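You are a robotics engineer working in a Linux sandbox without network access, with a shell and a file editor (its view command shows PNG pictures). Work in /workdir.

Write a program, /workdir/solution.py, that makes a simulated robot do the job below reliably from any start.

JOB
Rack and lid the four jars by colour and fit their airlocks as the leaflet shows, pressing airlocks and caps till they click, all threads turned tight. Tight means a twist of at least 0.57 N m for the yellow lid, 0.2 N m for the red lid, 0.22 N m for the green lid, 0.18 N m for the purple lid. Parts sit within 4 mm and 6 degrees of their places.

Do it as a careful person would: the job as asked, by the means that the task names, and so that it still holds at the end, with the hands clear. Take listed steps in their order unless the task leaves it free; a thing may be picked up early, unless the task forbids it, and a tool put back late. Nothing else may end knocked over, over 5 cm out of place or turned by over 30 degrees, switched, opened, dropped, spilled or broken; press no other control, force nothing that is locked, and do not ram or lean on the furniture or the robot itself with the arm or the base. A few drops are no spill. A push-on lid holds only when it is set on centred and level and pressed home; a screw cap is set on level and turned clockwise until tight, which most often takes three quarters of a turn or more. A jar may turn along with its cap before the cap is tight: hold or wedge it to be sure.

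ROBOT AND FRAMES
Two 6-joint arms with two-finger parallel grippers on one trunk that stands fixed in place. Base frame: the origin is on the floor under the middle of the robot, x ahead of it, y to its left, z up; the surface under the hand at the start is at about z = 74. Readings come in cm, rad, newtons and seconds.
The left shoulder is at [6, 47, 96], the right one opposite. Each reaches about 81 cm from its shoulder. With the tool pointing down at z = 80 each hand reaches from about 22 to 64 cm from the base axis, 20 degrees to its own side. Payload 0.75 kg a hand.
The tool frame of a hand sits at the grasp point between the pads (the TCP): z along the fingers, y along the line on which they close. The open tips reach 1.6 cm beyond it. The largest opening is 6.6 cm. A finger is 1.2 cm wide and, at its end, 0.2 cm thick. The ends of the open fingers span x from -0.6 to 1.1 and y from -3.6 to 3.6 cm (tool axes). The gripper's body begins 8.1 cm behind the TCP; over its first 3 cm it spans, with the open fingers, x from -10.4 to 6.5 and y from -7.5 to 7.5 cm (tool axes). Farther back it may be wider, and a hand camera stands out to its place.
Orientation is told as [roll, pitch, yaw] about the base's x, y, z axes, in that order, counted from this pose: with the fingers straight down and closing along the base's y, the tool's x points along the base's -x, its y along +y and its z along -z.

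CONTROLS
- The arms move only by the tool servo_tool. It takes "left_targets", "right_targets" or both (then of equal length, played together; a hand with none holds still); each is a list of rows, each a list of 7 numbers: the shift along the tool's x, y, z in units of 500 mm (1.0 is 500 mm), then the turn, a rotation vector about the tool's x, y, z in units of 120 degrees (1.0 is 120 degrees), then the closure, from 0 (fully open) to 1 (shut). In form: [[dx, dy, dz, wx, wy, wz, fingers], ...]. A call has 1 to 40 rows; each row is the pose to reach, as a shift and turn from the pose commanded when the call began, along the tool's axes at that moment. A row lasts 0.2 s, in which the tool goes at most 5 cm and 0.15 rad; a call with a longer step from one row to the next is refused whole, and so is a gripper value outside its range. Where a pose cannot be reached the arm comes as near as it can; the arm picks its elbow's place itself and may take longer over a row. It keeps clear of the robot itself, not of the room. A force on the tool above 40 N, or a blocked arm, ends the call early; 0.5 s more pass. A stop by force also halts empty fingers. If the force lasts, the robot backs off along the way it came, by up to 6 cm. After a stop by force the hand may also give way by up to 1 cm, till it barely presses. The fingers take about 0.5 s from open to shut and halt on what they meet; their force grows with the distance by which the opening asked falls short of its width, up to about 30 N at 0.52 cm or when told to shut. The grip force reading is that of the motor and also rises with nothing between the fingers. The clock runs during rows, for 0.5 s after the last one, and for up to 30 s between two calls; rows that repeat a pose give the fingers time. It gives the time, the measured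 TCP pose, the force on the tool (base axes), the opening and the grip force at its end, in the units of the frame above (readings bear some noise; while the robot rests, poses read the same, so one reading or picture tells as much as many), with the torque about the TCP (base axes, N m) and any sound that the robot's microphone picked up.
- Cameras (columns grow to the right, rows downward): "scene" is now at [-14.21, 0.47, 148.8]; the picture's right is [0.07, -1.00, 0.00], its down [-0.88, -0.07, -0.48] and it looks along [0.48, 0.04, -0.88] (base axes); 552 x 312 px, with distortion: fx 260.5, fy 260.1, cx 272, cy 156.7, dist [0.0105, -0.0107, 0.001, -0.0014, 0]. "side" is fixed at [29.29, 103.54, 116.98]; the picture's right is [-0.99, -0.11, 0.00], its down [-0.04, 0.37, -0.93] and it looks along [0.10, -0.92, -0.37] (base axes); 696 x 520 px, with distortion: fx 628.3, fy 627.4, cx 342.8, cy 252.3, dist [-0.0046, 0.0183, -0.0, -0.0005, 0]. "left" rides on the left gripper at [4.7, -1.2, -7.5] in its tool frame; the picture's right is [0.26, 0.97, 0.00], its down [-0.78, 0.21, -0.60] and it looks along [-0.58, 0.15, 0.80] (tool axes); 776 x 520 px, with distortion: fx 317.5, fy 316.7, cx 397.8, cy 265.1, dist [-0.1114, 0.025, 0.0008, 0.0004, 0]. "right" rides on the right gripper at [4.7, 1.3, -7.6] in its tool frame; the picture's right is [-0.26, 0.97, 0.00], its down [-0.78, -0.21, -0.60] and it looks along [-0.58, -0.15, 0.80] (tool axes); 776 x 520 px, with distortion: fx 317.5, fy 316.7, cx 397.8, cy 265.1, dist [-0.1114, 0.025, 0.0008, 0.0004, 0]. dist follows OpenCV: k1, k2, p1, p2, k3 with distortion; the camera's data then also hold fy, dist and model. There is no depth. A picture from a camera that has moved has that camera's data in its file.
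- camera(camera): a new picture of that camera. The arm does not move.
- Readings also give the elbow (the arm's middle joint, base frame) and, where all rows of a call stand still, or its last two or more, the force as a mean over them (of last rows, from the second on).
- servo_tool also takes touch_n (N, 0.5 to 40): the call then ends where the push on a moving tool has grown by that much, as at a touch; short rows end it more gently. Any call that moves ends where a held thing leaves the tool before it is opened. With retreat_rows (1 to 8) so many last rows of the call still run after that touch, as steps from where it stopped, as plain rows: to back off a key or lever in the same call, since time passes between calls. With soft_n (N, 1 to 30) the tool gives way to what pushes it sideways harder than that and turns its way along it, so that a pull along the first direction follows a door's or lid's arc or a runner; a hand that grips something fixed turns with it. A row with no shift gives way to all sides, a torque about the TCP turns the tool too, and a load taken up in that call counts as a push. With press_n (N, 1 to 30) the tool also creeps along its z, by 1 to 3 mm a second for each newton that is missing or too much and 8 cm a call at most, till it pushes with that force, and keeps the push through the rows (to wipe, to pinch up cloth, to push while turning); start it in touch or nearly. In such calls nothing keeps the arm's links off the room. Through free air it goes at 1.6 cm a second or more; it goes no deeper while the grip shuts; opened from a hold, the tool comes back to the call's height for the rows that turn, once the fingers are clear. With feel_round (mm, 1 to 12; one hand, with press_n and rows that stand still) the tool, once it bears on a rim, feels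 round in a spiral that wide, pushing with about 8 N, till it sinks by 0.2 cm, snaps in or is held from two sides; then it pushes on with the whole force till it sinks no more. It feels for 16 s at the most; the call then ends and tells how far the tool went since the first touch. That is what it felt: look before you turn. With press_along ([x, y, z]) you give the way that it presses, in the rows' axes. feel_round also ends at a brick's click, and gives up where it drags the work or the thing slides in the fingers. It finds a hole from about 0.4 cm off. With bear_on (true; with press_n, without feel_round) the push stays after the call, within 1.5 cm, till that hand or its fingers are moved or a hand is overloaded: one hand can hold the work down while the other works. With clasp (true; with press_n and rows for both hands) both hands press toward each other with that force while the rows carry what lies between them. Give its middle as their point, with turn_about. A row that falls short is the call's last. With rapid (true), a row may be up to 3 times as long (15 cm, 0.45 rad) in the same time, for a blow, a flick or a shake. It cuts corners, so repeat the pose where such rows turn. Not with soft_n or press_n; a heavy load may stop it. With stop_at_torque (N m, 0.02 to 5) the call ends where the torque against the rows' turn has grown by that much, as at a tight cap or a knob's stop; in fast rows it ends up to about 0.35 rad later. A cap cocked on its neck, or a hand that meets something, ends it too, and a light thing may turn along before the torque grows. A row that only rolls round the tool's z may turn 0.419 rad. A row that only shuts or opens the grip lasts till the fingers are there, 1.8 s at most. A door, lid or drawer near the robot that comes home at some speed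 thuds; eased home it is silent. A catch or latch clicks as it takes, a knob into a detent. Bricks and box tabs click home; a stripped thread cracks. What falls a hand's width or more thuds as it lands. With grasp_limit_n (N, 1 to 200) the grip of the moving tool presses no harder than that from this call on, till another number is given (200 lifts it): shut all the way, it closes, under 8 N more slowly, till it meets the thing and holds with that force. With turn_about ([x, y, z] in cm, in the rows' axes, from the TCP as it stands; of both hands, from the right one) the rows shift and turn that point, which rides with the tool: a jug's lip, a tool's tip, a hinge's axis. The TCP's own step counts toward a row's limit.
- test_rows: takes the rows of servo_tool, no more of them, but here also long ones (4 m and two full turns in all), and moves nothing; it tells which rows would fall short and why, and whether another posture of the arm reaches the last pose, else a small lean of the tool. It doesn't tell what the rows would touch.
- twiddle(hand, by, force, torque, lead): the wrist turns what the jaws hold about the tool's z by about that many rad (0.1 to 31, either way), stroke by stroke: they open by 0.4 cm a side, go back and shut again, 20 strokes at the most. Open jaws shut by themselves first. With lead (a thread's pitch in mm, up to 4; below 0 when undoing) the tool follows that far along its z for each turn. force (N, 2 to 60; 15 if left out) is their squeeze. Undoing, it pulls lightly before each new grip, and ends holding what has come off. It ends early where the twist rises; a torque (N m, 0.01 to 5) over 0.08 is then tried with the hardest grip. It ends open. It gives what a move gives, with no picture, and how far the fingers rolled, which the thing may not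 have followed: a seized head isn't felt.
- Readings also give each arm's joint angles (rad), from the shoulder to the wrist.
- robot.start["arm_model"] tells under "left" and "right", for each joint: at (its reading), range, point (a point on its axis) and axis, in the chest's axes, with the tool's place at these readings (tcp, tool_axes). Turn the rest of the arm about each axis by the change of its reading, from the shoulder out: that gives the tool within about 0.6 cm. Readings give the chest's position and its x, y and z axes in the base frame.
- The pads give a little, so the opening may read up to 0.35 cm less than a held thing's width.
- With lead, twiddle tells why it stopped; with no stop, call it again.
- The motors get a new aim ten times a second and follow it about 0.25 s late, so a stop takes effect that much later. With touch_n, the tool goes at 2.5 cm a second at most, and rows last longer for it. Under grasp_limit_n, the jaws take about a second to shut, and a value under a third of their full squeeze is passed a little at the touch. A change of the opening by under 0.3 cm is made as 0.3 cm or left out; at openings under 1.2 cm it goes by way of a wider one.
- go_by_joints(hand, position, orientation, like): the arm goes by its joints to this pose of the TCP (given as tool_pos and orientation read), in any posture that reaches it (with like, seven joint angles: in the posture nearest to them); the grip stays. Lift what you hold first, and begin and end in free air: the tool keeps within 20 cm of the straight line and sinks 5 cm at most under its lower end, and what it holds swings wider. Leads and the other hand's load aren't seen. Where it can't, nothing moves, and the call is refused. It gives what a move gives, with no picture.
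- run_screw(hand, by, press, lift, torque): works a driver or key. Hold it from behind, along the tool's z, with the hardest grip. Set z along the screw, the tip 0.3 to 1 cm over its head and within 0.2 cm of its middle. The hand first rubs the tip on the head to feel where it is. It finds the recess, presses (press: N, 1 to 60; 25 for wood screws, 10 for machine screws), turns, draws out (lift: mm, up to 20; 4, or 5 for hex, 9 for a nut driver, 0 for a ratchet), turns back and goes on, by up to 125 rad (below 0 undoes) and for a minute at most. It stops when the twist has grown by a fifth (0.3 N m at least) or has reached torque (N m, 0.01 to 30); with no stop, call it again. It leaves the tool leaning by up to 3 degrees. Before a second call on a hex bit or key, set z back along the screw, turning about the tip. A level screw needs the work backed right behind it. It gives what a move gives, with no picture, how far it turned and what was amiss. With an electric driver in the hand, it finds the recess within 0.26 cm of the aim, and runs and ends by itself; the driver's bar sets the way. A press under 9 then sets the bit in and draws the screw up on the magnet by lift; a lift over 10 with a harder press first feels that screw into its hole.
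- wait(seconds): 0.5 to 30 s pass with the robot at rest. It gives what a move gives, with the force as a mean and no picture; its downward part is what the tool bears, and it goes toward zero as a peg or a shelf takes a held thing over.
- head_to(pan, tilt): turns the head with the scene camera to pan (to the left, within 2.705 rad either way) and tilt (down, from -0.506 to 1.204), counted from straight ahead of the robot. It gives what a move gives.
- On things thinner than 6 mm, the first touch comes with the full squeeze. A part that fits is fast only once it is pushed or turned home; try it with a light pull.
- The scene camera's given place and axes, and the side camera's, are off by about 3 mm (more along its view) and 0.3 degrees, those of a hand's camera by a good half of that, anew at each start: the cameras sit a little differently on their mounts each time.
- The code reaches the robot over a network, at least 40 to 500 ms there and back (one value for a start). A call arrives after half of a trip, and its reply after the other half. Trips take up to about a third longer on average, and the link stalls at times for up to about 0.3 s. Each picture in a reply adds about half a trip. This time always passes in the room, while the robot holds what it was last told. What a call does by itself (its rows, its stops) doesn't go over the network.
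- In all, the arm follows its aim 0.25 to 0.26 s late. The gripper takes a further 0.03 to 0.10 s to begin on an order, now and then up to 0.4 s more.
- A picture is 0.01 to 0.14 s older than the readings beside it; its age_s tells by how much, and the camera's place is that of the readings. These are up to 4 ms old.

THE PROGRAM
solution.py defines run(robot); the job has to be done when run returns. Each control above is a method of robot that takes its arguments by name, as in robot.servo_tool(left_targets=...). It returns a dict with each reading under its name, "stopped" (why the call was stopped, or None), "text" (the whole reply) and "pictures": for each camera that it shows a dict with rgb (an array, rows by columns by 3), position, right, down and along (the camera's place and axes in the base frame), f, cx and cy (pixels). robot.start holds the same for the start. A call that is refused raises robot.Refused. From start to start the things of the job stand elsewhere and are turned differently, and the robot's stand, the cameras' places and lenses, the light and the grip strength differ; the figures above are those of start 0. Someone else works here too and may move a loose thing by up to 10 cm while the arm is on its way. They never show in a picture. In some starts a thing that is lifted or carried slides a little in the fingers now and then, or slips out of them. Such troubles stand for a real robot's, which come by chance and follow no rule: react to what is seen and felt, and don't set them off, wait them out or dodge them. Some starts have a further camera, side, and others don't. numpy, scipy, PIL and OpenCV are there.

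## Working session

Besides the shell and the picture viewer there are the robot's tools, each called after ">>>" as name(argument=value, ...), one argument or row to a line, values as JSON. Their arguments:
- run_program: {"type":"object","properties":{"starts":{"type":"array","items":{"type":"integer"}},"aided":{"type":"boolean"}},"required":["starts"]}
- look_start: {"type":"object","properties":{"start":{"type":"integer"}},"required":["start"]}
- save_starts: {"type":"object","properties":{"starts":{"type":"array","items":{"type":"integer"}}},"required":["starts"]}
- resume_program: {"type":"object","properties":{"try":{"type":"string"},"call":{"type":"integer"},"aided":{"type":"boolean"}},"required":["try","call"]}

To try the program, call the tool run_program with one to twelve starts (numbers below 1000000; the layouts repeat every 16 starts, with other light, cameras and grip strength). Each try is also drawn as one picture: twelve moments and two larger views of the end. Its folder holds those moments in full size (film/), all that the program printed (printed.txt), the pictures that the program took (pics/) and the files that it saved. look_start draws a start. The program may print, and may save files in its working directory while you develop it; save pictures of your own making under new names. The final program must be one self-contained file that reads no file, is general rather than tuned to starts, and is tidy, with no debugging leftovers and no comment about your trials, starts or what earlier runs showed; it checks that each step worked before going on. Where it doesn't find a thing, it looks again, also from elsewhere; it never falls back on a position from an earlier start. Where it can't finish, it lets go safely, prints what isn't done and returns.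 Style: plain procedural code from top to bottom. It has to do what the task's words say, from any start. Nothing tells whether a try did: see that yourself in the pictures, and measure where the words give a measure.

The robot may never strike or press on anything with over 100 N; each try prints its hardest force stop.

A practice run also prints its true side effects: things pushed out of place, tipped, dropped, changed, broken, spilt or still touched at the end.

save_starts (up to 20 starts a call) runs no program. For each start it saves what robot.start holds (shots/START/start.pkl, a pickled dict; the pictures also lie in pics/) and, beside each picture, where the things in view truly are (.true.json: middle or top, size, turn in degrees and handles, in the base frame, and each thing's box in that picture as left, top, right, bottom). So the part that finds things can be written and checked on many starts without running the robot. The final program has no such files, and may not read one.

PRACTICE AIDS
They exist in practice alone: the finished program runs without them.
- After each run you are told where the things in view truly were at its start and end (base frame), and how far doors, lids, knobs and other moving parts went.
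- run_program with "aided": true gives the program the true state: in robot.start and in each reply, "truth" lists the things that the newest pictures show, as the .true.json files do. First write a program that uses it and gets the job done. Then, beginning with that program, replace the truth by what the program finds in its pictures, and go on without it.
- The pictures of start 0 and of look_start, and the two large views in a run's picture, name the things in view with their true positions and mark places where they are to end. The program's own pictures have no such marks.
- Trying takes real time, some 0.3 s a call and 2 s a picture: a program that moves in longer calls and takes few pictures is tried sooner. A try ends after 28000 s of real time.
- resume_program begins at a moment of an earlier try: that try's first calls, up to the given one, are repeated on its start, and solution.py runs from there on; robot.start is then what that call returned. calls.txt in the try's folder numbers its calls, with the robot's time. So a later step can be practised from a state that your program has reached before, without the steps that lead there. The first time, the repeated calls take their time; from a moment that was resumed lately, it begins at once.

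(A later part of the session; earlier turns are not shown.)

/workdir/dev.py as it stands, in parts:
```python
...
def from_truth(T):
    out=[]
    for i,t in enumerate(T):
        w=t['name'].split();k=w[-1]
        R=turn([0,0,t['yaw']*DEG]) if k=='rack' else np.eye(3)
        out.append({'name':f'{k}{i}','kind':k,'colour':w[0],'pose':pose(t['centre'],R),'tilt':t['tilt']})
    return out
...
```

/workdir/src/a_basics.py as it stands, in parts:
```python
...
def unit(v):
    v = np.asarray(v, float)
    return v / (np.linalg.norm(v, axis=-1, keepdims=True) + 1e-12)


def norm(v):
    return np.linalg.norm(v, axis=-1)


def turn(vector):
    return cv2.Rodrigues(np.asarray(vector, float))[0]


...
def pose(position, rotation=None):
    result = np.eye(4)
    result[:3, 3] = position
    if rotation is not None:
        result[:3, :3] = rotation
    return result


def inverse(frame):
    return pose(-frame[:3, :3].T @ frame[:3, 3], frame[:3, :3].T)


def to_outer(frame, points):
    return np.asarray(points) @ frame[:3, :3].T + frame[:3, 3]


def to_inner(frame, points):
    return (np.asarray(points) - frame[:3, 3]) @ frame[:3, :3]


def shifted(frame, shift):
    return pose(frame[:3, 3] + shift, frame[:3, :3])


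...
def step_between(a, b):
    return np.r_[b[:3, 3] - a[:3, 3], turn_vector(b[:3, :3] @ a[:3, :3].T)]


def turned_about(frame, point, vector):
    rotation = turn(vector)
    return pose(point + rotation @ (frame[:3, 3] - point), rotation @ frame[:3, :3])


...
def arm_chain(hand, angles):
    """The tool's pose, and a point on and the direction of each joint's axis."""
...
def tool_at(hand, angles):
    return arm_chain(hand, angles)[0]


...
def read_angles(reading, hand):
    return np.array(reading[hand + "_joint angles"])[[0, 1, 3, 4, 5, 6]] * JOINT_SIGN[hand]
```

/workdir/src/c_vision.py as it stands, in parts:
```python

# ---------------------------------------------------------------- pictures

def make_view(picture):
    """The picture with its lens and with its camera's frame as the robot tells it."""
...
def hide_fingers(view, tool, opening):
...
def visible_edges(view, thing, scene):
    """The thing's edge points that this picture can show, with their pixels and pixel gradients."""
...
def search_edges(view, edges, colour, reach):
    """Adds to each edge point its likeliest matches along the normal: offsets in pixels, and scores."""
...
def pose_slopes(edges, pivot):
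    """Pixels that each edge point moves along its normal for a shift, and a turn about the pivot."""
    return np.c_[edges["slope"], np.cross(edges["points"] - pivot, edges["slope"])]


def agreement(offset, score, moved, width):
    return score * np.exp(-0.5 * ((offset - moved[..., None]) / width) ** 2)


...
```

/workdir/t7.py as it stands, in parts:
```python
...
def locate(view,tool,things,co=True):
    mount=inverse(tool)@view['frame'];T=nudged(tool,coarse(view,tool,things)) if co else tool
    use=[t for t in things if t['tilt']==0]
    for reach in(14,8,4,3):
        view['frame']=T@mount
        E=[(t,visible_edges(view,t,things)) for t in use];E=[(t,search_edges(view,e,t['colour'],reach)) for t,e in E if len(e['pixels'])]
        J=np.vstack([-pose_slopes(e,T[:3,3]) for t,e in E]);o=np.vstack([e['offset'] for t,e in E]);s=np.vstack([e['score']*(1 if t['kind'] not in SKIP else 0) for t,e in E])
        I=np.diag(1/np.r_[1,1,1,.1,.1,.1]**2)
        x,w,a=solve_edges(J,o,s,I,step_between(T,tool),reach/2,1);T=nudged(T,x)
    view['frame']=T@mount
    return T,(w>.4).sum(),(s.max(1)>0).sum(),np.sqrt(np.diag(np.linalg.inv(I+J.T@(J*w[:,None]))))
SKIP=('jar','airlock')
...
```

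View /workdir/v/a.png

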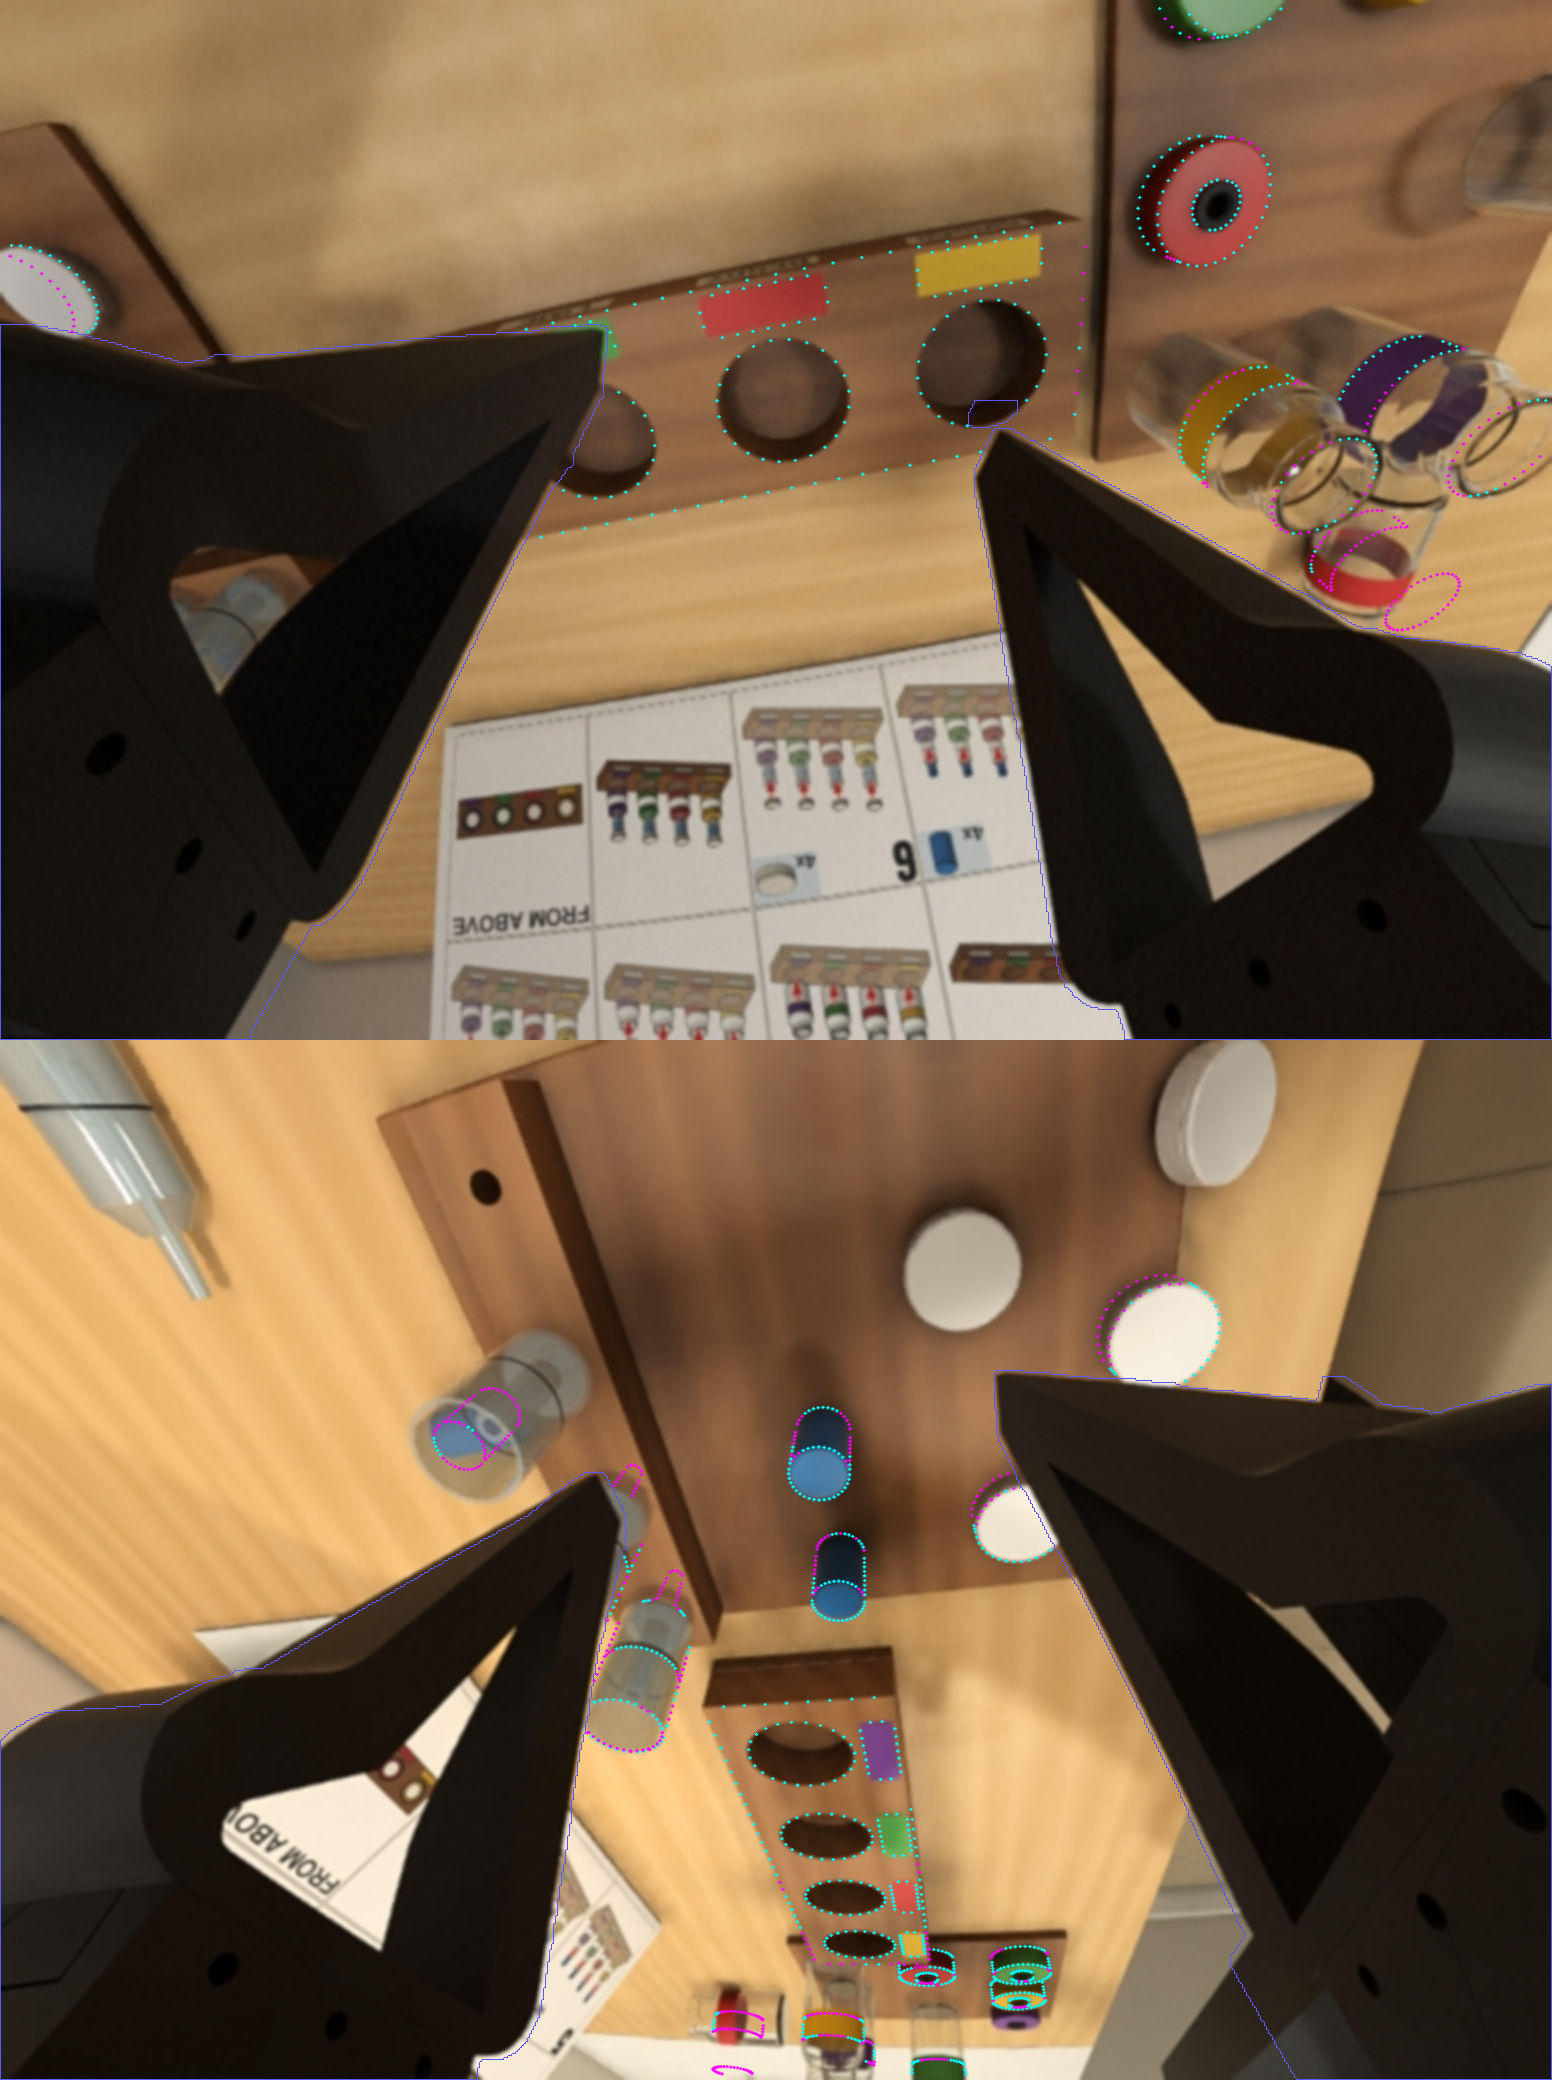

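```bash
cd /workdir; sed -i 's/return T,(w>.4).sum(),(s.max(1)>0).sum(),np.sqrt(np.diag(np.linalg.inv(I+J.T@(J\*w\[:,None\]))))/view["cov"]=np.linalg.inv(I+J.T@(J*w[:,None]));return T,(w>.4).sum(),(s.max(1)>0).sum(),np.sqrt(np.diag(view["cov"]))/; s/cam=v\[.frame.\])/cam=v["frame"],cov=v["cov"])/' t7.py; python3 t7.py >/dev/null; cat > t8.py <<'E'
from dev import *
from scipy.optimize import least_squares
O=pickle.load(open('v/poses.pkl','rb'))
def grav(h,q):
    T,P,A=arm_chain(h,q)
    m=[(0.9,(P[1]+P[2])/2*1,2),(0.6,(P[2]+P[3])/2,3),(0.4,(P[3]+P[4])/2,4),(0.9,to_outer(T,[-1.0,0,-11]),6)]
    return np.array([sum(A[j]@np.cross(c-P[j],-UP*9.81*mm)/100 for mm,c,k in m if j<k) for j in range(6)])
def model(x,o,F):
    q=o['q'];g=o['g'];dq=x[:6].copy()
    if 'flex' in F: dq+=x[18:24]*g
    if 'gain' in F: dq+=x[24:30]*(q-[0,.4,1.4,0,1.3,0])
    if 'sat' in F: dq+=x[30:36]*np.tanh(g/.1)
    if 'dir' in F: dq+=x[36:42]*o['dir']
    T=o['tool']@inverse(tool_at(o['h'],q))@tool_at(o['h'],q+dq)
    if 'tool' in F: T=T@pose(x[6:9],turn(x[9:12]))
    if 'base' in F: T=shifted(turned_about(T,SHOULDER[o['h']],x[15:18]),x[12:15])
    return T
sd=np.r_[[.1]*6,[1]*3,[.1]*3,[1]*3,[.03]*3,[.05]*24]
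for s in(0,7,9):
  L=pickle.load(open(f'runs/004_start{s}/log.pkl','rb'))
  for h in HANDS:
    D=[o for o in O if o['s']==s and o['h']==h and o['n']>120 and o['n']>.8*o['m']]
    pl=np.zeros(6);pq=None;dirs={}
    for i,(t,r,c) in enumerate(L):
        if t=='move':
            q=read_angles(r,h)
            if pq is not None: pl=np.clip(pl+(q-pq)/.008,-1,1)
            pq=q
        dirs[i]=pl
    for o in D: o['g']=grav(h,o['q']);o['dir']=dirs[o['i']];o['W']=np.linalg.cholesky(np.linalg.inv(o['cov']+np.diag(np.r_[[.07]*3,[.003]*3]**2))).T
    print(s,h,len(D))
    for F in ('','tool','base','tool base','tool base flex','tool base gain','tool base sat','tool base dir','tool base flex gain sat dir'):
        f=lambda x:np.concatenate([o['W']@step_between(model(x,o,F),o['T']) for o in D]+[x/sd])
        x=np.zeros(42)
        for it in range(3):
            r0=f(x);J=np.array([(f(x+e*1e-5)-r0)/1e-5 for e in np.eye(42)]).T;x-=np.linalg.lstsq(J,r0,rcond=None)[0]
        e=np.array([step_between(model(x,o,F),o['T']) for o in D]);e=np.sqrt((e**2).mean(0))
        print('  %-28s'%F,e[:3],e[3:]/DEG,round(np.mean(f(x)[:-42]**2),2), *((x[:6]/DEG,x[6:9],x[9:12]/DEG,x[12:15],x[15:18]/DEG) if F=='tool base' else (x[18:][abs(x[18:])>1e-7]/DEG,) if len(F.split())==3 else ()))
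E
time python3 t8.py
```

```text
0 left 26
                               [0.16 0.13 0.1 ] [0.18 0.39 0.15] 1.54
  tool                         [0.12 0.1  0.07] [0.17 0.33 0.14] 0.84
  base                         [0.13 0.08 0.06] [0.19 0.4  0.14] 0.8
  tool base                    [0.1  0.05 0.05] [0.14 0.34 0.14] 0.41 [ 0.31 -0.18 -0.35 -1.44 -0.33 -0.09] [ 0.06  0.05 -0.43] [-0.07 -0.3  -0.09] [-0.39  0.13 -0.09] [0.08 0.22 0.13]
  tool base flex               [0.11 0.05 0.05] [0.13 0.34 0.14] 0.39 [-0.01  0.07 -0.43 -0.24  0.14]
  tool base gain               [0.11 0.05 0.05] [0.13 0.34 0.11] 0.35 [-0.27 -0.2   0.09  0.28  0.28 -0.06]
  tool base sat                [0.11 0.05 0.05] [0.13 0.34 0.14] 0.39 [-0.04 -0.08 -0.08 -0.01  0.07]
  tool base dir                [0.1  0.05 0.05] [0.14 0.34 0.13] 0.38 [-0.04 -0.04 -0.03  0.03 -0.   -0.02]
  tool base flex gain sat dir  [0.11 0.04 0.05] [0.13 0.34 0.1 ] 0.33
0 right 23
                               [0.18 0.11 0.1 ] [0.26 0.47 0.13] 2.12
  tool                         [0.14 0.05 0.1 ] [0.23 0.39 0.11] 1.01
  base                         [0.12 0.06 0.05] [0.12 0.34 0.13] 0.76
  tool base                    [0.11 0.04 0.05] [0.12 0.29 0.11] 0.45 [-0.91 -0.6  -0.6   3.5   0.26  0.39] [ 0.07 -0.05 -0.19] [0.16 0.12 0.39] [-0.19 -0.2   0.21] [ 0.    0.91 -0.16]
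  tool base flex               [0.11 0.04 0.06] [0.12 0.3  0.1 ] 0.44 [ 0.01 -0.13  0.12  0.1  -0.86]
  tool base gain               [0.11 0.04 0.05] [0.12 0.29 0.09] 0.41 [ 0.16  0.2   0.11 -0.02  0.02  0.08]
  tool base sat                [0.11 0.04 0.05] [0.12 0.29 0.11] 0.44 [-0.12 -0.12  0.02 -0.   -0.14]
  tool base dir                [0.11 0.04 0.05] [0.12 0.29 0.11] 0.43 [-0.    0.02  0.03  0.01 -0.    0.04]
  tool base flex gain sat dir  [0.11 0.04 0.05] [0.12 0.29 0.09] 0.41
7 left 22
                               [0.19 0.17 0.24] [0.43 0.58 0.11] 3.22
  tool                         [0.18 0.09 0.16] [0.3  0.53 0.11] 1.93
  base                         [0.15 0.15 0.11] [0.44 0.55 0.09] 1.65
  tool base                    [0.12 0.08 0.09] [0.27 0.41 0.08] 0.96 [-1.02  0.36 -0.    3.65 -1.89  2.05] [ 0.1  -0.01 -0.45] [ 0.   -0.55  2.05] [-0.57 -0.18  0.11] [ 0.43 -0.28 -0.21]
  tool base flex               [0.12 0.08 0.09] [0.26 0.41 0.07] 0.93 [-0.01 -0.06 -0.32 -0.21 -2.36]
  tool base gain               [0.12 0.08 0.09] [0.27 0.42 0.07] 0.96 [ 0.12  0.05  0.    0.08  0.02 -0.01]
  tool base sat                [0.12 0.08 0.09] [0.25 0.42 0.07] 0.93 [ 0.06  0.02 -0.06 -0.06 -0.44]
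  tool base dir                [0.12 0.08 0.09] [0.27 0.41 0.08] 0.96 [ 0.01 -0.01  0.01  0.    0.01 -0.01]
  tool base flex gain sat dir  [0.12 0.08 0.08] [0.25 0.41 0.05] 0.9
7 right 25
                               [0.14 0.14 0.24] [0.13 0.21 0.1 ] 2.63
  tool                         [0.13 0.1  0.18] [0.12 0.25 0.12] 1.66
  base                         [0.07 0.06 0.05] [0.11 0.18 0.08] 0.34
  tool base                    [0.06 0.03 0.04] [0.1  0.17 0.06] 0.17 [-0.23  0.58 -0.37  0.72 -2.85  0.34] [ 0.03 -0.01 -0.29] [0.02 0.03 0.34] [-1.13 -0.02  0.28] [ 0.19 -0.05 -0.02]
  tool base flex               [0.06 0.03 0.04] [0.1  0.17 0.06] 0.17 [-0.    0.04 -0.09 -0.05  0.56]
  tool base gain               [0.06 0.03 0.04] [0.1  0.17 0.05] 0.16 [-0.05  0.09  0.13 -0.03  0.04 -0.04]
  tool base sat                [0.06 0.03 0.04] [0.1  0.17 0.06] 0.17 [ 0.12 -0.08 -0.01 -0.    0.11]
  tool base dir                [0.06 0.03 0.04] [0.1  0.17 0.06] 0.16 [-0.    0.03  0.03 -0.01  0.01 -0.02]
  tool base flex gain sat dir  [0.06 0.03 0.04] [0.1  0.16 0.05] 0.15
9 left 27
                               [0.19 0.21 0.11] [0.24 0.29 0.14] 2.68
  tool                         [0.11 0.09 0.07] [0.19 0.24 0.11] 0.85
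  base                         [0.16 0.21 0.1 ] [0.17 0.25 0.1 ] 1.85
  tool base                    [0.07 0.05 0.05] [0.15 0.21 0.09] 0.22 [ 1.05  0.   -0.41 -3.47  2.09  0.72] [ 0.4  -0.01 -0.08] [ 0.1  -0.08  0.72] [ 0.47  0.25 -0.16] [-0.21  0.07  0.02]
  tool base flex               [0.07 0.05 0.05] [0.14 0.2  0.08] 0.2 [ 0.01 -0.   -0.31 -0.25 -1.4 ]
  tool base gain               [0.07 0.04 0.05] [0.15 0.2  0.06] 0.18 [-0.21  0.04  0.07  0.06  0.16 -0.08]
  tool base sat                [0.07 0.05 0.05] [0.14 0.2  0.07] 0.2 [-0.   -0.08 -0.04 -0.05 -0.32]
  tool base dir                [0.06 0.04 0.05] [0.15 0.2  0.08] 0.19 [-0.04  0.04  0.02 -0.    0.   -0.03]
  tool base flex gain sat dir  [0.06 0.04 0.05] [0.14 0.19 0.05] 0.16
9 right 27
                               [0.15 0.15 0.17] [0.39 0.32 0.25] 2.71
  tool                         [0.09 0.09 0.13] [0.3  0.21 0.16] 0.69
  base                         [0.12 0.11 0.13] [0.35 0.2  0.09] 1.14
  tool base                    [0.08 0.08 0.13] [0.32 0.18 0.14] 0.48 [ 0.51 -0.5   0.02 -1.88 -0.78 -0.55] [ 0.1   0.02 -0.38] [ 0.31  0.01 -0.55] [-0.22  0.09  0.32] [-0.48  0.56  0.17]
  tool base flex               [0.08 0.08 0.12] [0.31 0.18 0.14] 0.47 [ 0.01  0.11 -0.15 -0.29  0.53]
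  tool base gain               [0.08 0.08 0.13] [0.31 0.18 0.14] 0.46 [0.07 0.18 0.1  0.13 0.11 0.07]
  tool base sat                [0.08 0.08 0.13] [0.32 0.18 0.14] 0.48 [-0.1  -0.   -0.01 -0.01  0.13]
  tool base dir                [0.08 0.08 0.12] [0.31 0.19 0.14] 0.46 [0.01 0.04 0.01 0.03 0.01 0.04]
  tool base flex gain sat dir  [0.08 0.09 0.12] [0.3  0.19 0.13] 0.44
real	0m31.343s
user	0m31.241s
sys	0m0.172s
```

```bash
cd /workdir; cat > t9.py <<'E'
from dev import *
import scipy.sparse as sp, scipy.sparse.linalg as sl
O=pickle.load(open('v/poses.pkl','rb'))
idx={};prior=[]
def var(k,sd):
    if k not in idx: idx[k]=len(prior);prior.extend(sd)
    return idx[k]+np.arange(len(sd))
rows=[];cols=[];vals=[];OFF=[];SC=[];n=0;tags=[]
def add(r,c,J):
    rows.append(np.repeat(r,len(c)));cols.append(np.tile(c,len(r)));vals.append(J.ravel())
for s in(0,7,9):
  L=pickle.load(open(f'runs/004_start{s}/log.pkl','rb'))
  for o in O:
    if o['s']!=s or o['n']<150 or o['n']<.8*o['m']: continue
    h,r,c=L[o['i']];v=make_view(r['pictures'][h]);hide_fingers(v,o['tool'],6.59);v['frame']=o['cam'];th=from_truth(r['truth'])
    for t in th:
        if t['tilt']: continue
        e=visible_edges(v,t,th);m=len(e['pixels'])
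        if not m: continue
        search_edges(v,e,t['colour'],6);rr=n+np.arange(m);n+=m;OFF.append(e['offset']);SC.append(e['score'])
        add(rr,var(('v',s,o['i']),[1,1,1,.05,.05,.05]),-pose_slopes(e,o['T'][:3,3]))
        add(rr,var(('t',s,t['name'],tuple(t['pose'][:3,3])),[.03,.03,.01,1e-4,1e-4,.005]),pose_slopes(e,t['pose'][:3,3]))
        add(rr,var(('f',s,h),[.01,2,2]),np.c_[((e['pixels']-v['lens'][2:4])*e['normal']).sum(1),e['normal']])
        loc=to_inner(t['pose'],e['points']);g=e['slope']@t['pose'][:3,:3]
        tags+=[(t['kind'],int(k)) for k in e['number']]
        for k in set(e['number']):
            q=e['number']==k
            if t['kind']=='rack':
                kk=k if k<4 else 4+(k-4)%5
                if kk==4:
                    rad=unit((loc[q]-[list(SOCKET_X.values())[(k-4)//5],.6,0])*[1,1,0]);add(rr[q],var(('g','rack','hole r,y,pitch'),[.3,.3,.02]),np.c_[(g[q]*rad).sum(1),g[q,1],g[q,0]*list(SOCKET_X.values())[(k-4)//5]])
                else: add(rr[q],var(('g','rack',int(kk)),[.3]),norm(g[q,:2])[:,None])
            else:
                rad=unit(loc[q]*[1,1,0]);add(rr[q],var(('g',t['kind'],int(k)),[.3,.3 if k<100 else .001,.3]),np.c_[(g[q]*rad).sum(1),g[q,2],np.ones(q.sum())])
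J=sp.csr_matrix((np.concatenate(vals),(np.concatenate(rows),np.concatenate(cols))));OFF=np.vstack(OFF);SC=np.vstack(SC);x=np.zeros(len(prior))
for wd in(3,2,1.5,1.2,1,1,.8,.8):
    p=agreement(OFF,SC,J@x,wd);T=p.sum(1);aim=(p*OFF).sum(1)/(T+1e-9);w=T/(T+.25)
    H=(J.T@sp.diags(w)@J).toarray()+np.diag(1/np.array(prior)**2);x=np.linalg.solve(H,J.T@(w*aim))
sd=np.sqrt(np.diag(np.linalg.inv(H)));np.set_printoptions(precision=3);res=aim-J@x
ks=list(idx)
for k in sorted((k for k in idx if k[0] in'gf'),key=str):
    a=idx[k];b=idx[ks[ks.index(k)+1]] if k!=ks[-1] else len(x);q=np.array([t==k[1:] for t in tags])
    print(k,x[a:b],sd[a:b],*((q.sum(),w[q].mean().round(2),np.sqrt((w[q]*res[q]**2).sum()/w[q].sum()).round(2)) if q.any() else ()))
E
time python3 t9.py
```

```text
('f', 0, 'left') [-0.    -0.568 -1.137] [0.001 0.253 0.388]
('f', 0, 'right') [ 0.    -0.373  0.176] [0.001 0.26  0.393]
('f', 7, 'left') [ 0.001 -1.013 -1.069] [0.001 0.285 0.403]
('f', 7, 'right') [ 0.001 -0.132  0.031] [0.001 0.278 0.365]
('f', 9, 'left') [-0.002 -0.387 -1.083] [0.001 0.226 0.321]
('f', 9, 'right') [ 0.001 -0.99  -0.265] [0.001 0.281 0.359]
('g', 'airlock', 0) [-0.021 -0.177 -0.224] [0.007 0.018 0.109] 2486 0.59 0.17
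('g', 'airlock', 1) [ 0.041  0.04  -0.976] [0.006 0.013 0.095] 2355 0.46 0.45
('g', 'airlock', 100) [-0.058  0.    -0.32 ] [0.005 0.001 0.062] 3573 0.59 0.54
('g', 'airlock', 101) [ 0.094 -0.    -0.706] [0.022 0.001 0.151] 627 0.65 0.7
('g', 'airlock', 102) [ 0.    -0.     0.105] [0.02  0.001 0.179] 1611 0.11 0.85
('g', 'airlock', 2) [-0.037  0.099  0.396] [0.005 0.01  0.055] 4485 0.43 0.35
('g', 'airlock', 3) [ 0.26   0.817 -0.65 ] [0.02  0.037 0.214] 854 0.21 0.96
('g', 'cap', 0) [-0.023 -0.054  0.138] [0.004 0.011 0.046] 4701 0.64 0.18
('g', 'cap', 1) [-0.015  1.043 -0.81 ] [0.01  0.028 0.153] 2186 0.38 0.54
('g', 'cap', 100) [ 0.032 -0.    -1.027] [0.01  0.001 0.124] 819 0.68 0.52
('g', 'float', 0) [-0.046 -0.048  0.059] [0.003 0.01  0.029] 9045 0.66 0.28
('g', 'float', 1) [-0.022  0.017 -0.426] [0.007 0.016 0.089] 4171 0.43 0.22
('g', 'float', 100) [-0.072 -0.    -0.027] [0.005 0.001 0.055] 4678 0.57 0.38
('g', 'jar', 0) [-0.014 -0.046  0.347] [0.006 0.014 0.08 ] 3224 0.57 0.27
('g', 'jar', 1) [-0.022 -0.455 -0.613] [0.005 0.014 0.066] 3361 0.76 0.27
('g', 'jar', 100) [ 0.001  0.    -0.156] [0.007 0.001 0.075] 1316 0.51 0.21
('g', 'jar', 2) [-0.041  0.041 -0.618] [0.004 0.01  0.039] 5606 0.45 0.52
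('g', 'lid', 0) [-0.025 -0.048  0.14 ] [0.003 0.01  0.029] 5913 0.73 0.41
('g', 'lid', 1) [ 0.014  0.001 -0.284] [0.006 0.016 0.078] 2343 0.65 0.38
('g', 'lid', 100) [-0.051 -0.     0.316] [0.007 0.001 0.072] 1433 0.69 0.56
('g', 'lid', 2) [ 0.089  0.013 -0.692] [0.005 0.014 0.073] 2232 0.71 0.18
('g', 'lid', 3) [ 0.052  0.058 -0.175] [0.006 0.02  0.09 ] 1534 0.79 0.15
('g', 'rack', 'hole r,y,pitch') [-0.007  0.025  0.   ] [0.001 0.018 0.   ]
('g', 'rack', 0) [0.009] [0.007] 692 0.47 0.27
('g', 'rack', 1) [0.025] [0.018] 2651 0.73 0.19
('g', 'rack', 2) [-0.002] [0.007] 619 0.31 0.32
('g', 'rack', 3) [-0.04] [0.018] 1965 0.67 0.41
('g', 'rack', 5) [0.014] [0.005] 191 0.79 0.25
('g', 'rack', 6) [-0.043] [0.018] 650 0.8 0.18
('g', 'rack', 7) [0.012] [0.005] 181 0.78 0.33
('g', 'rack', 8) [-0.022] [0.018] 648 0.76 0.46
real	0m11.201s
user	0m11.297s
sys	0m0.224s
```

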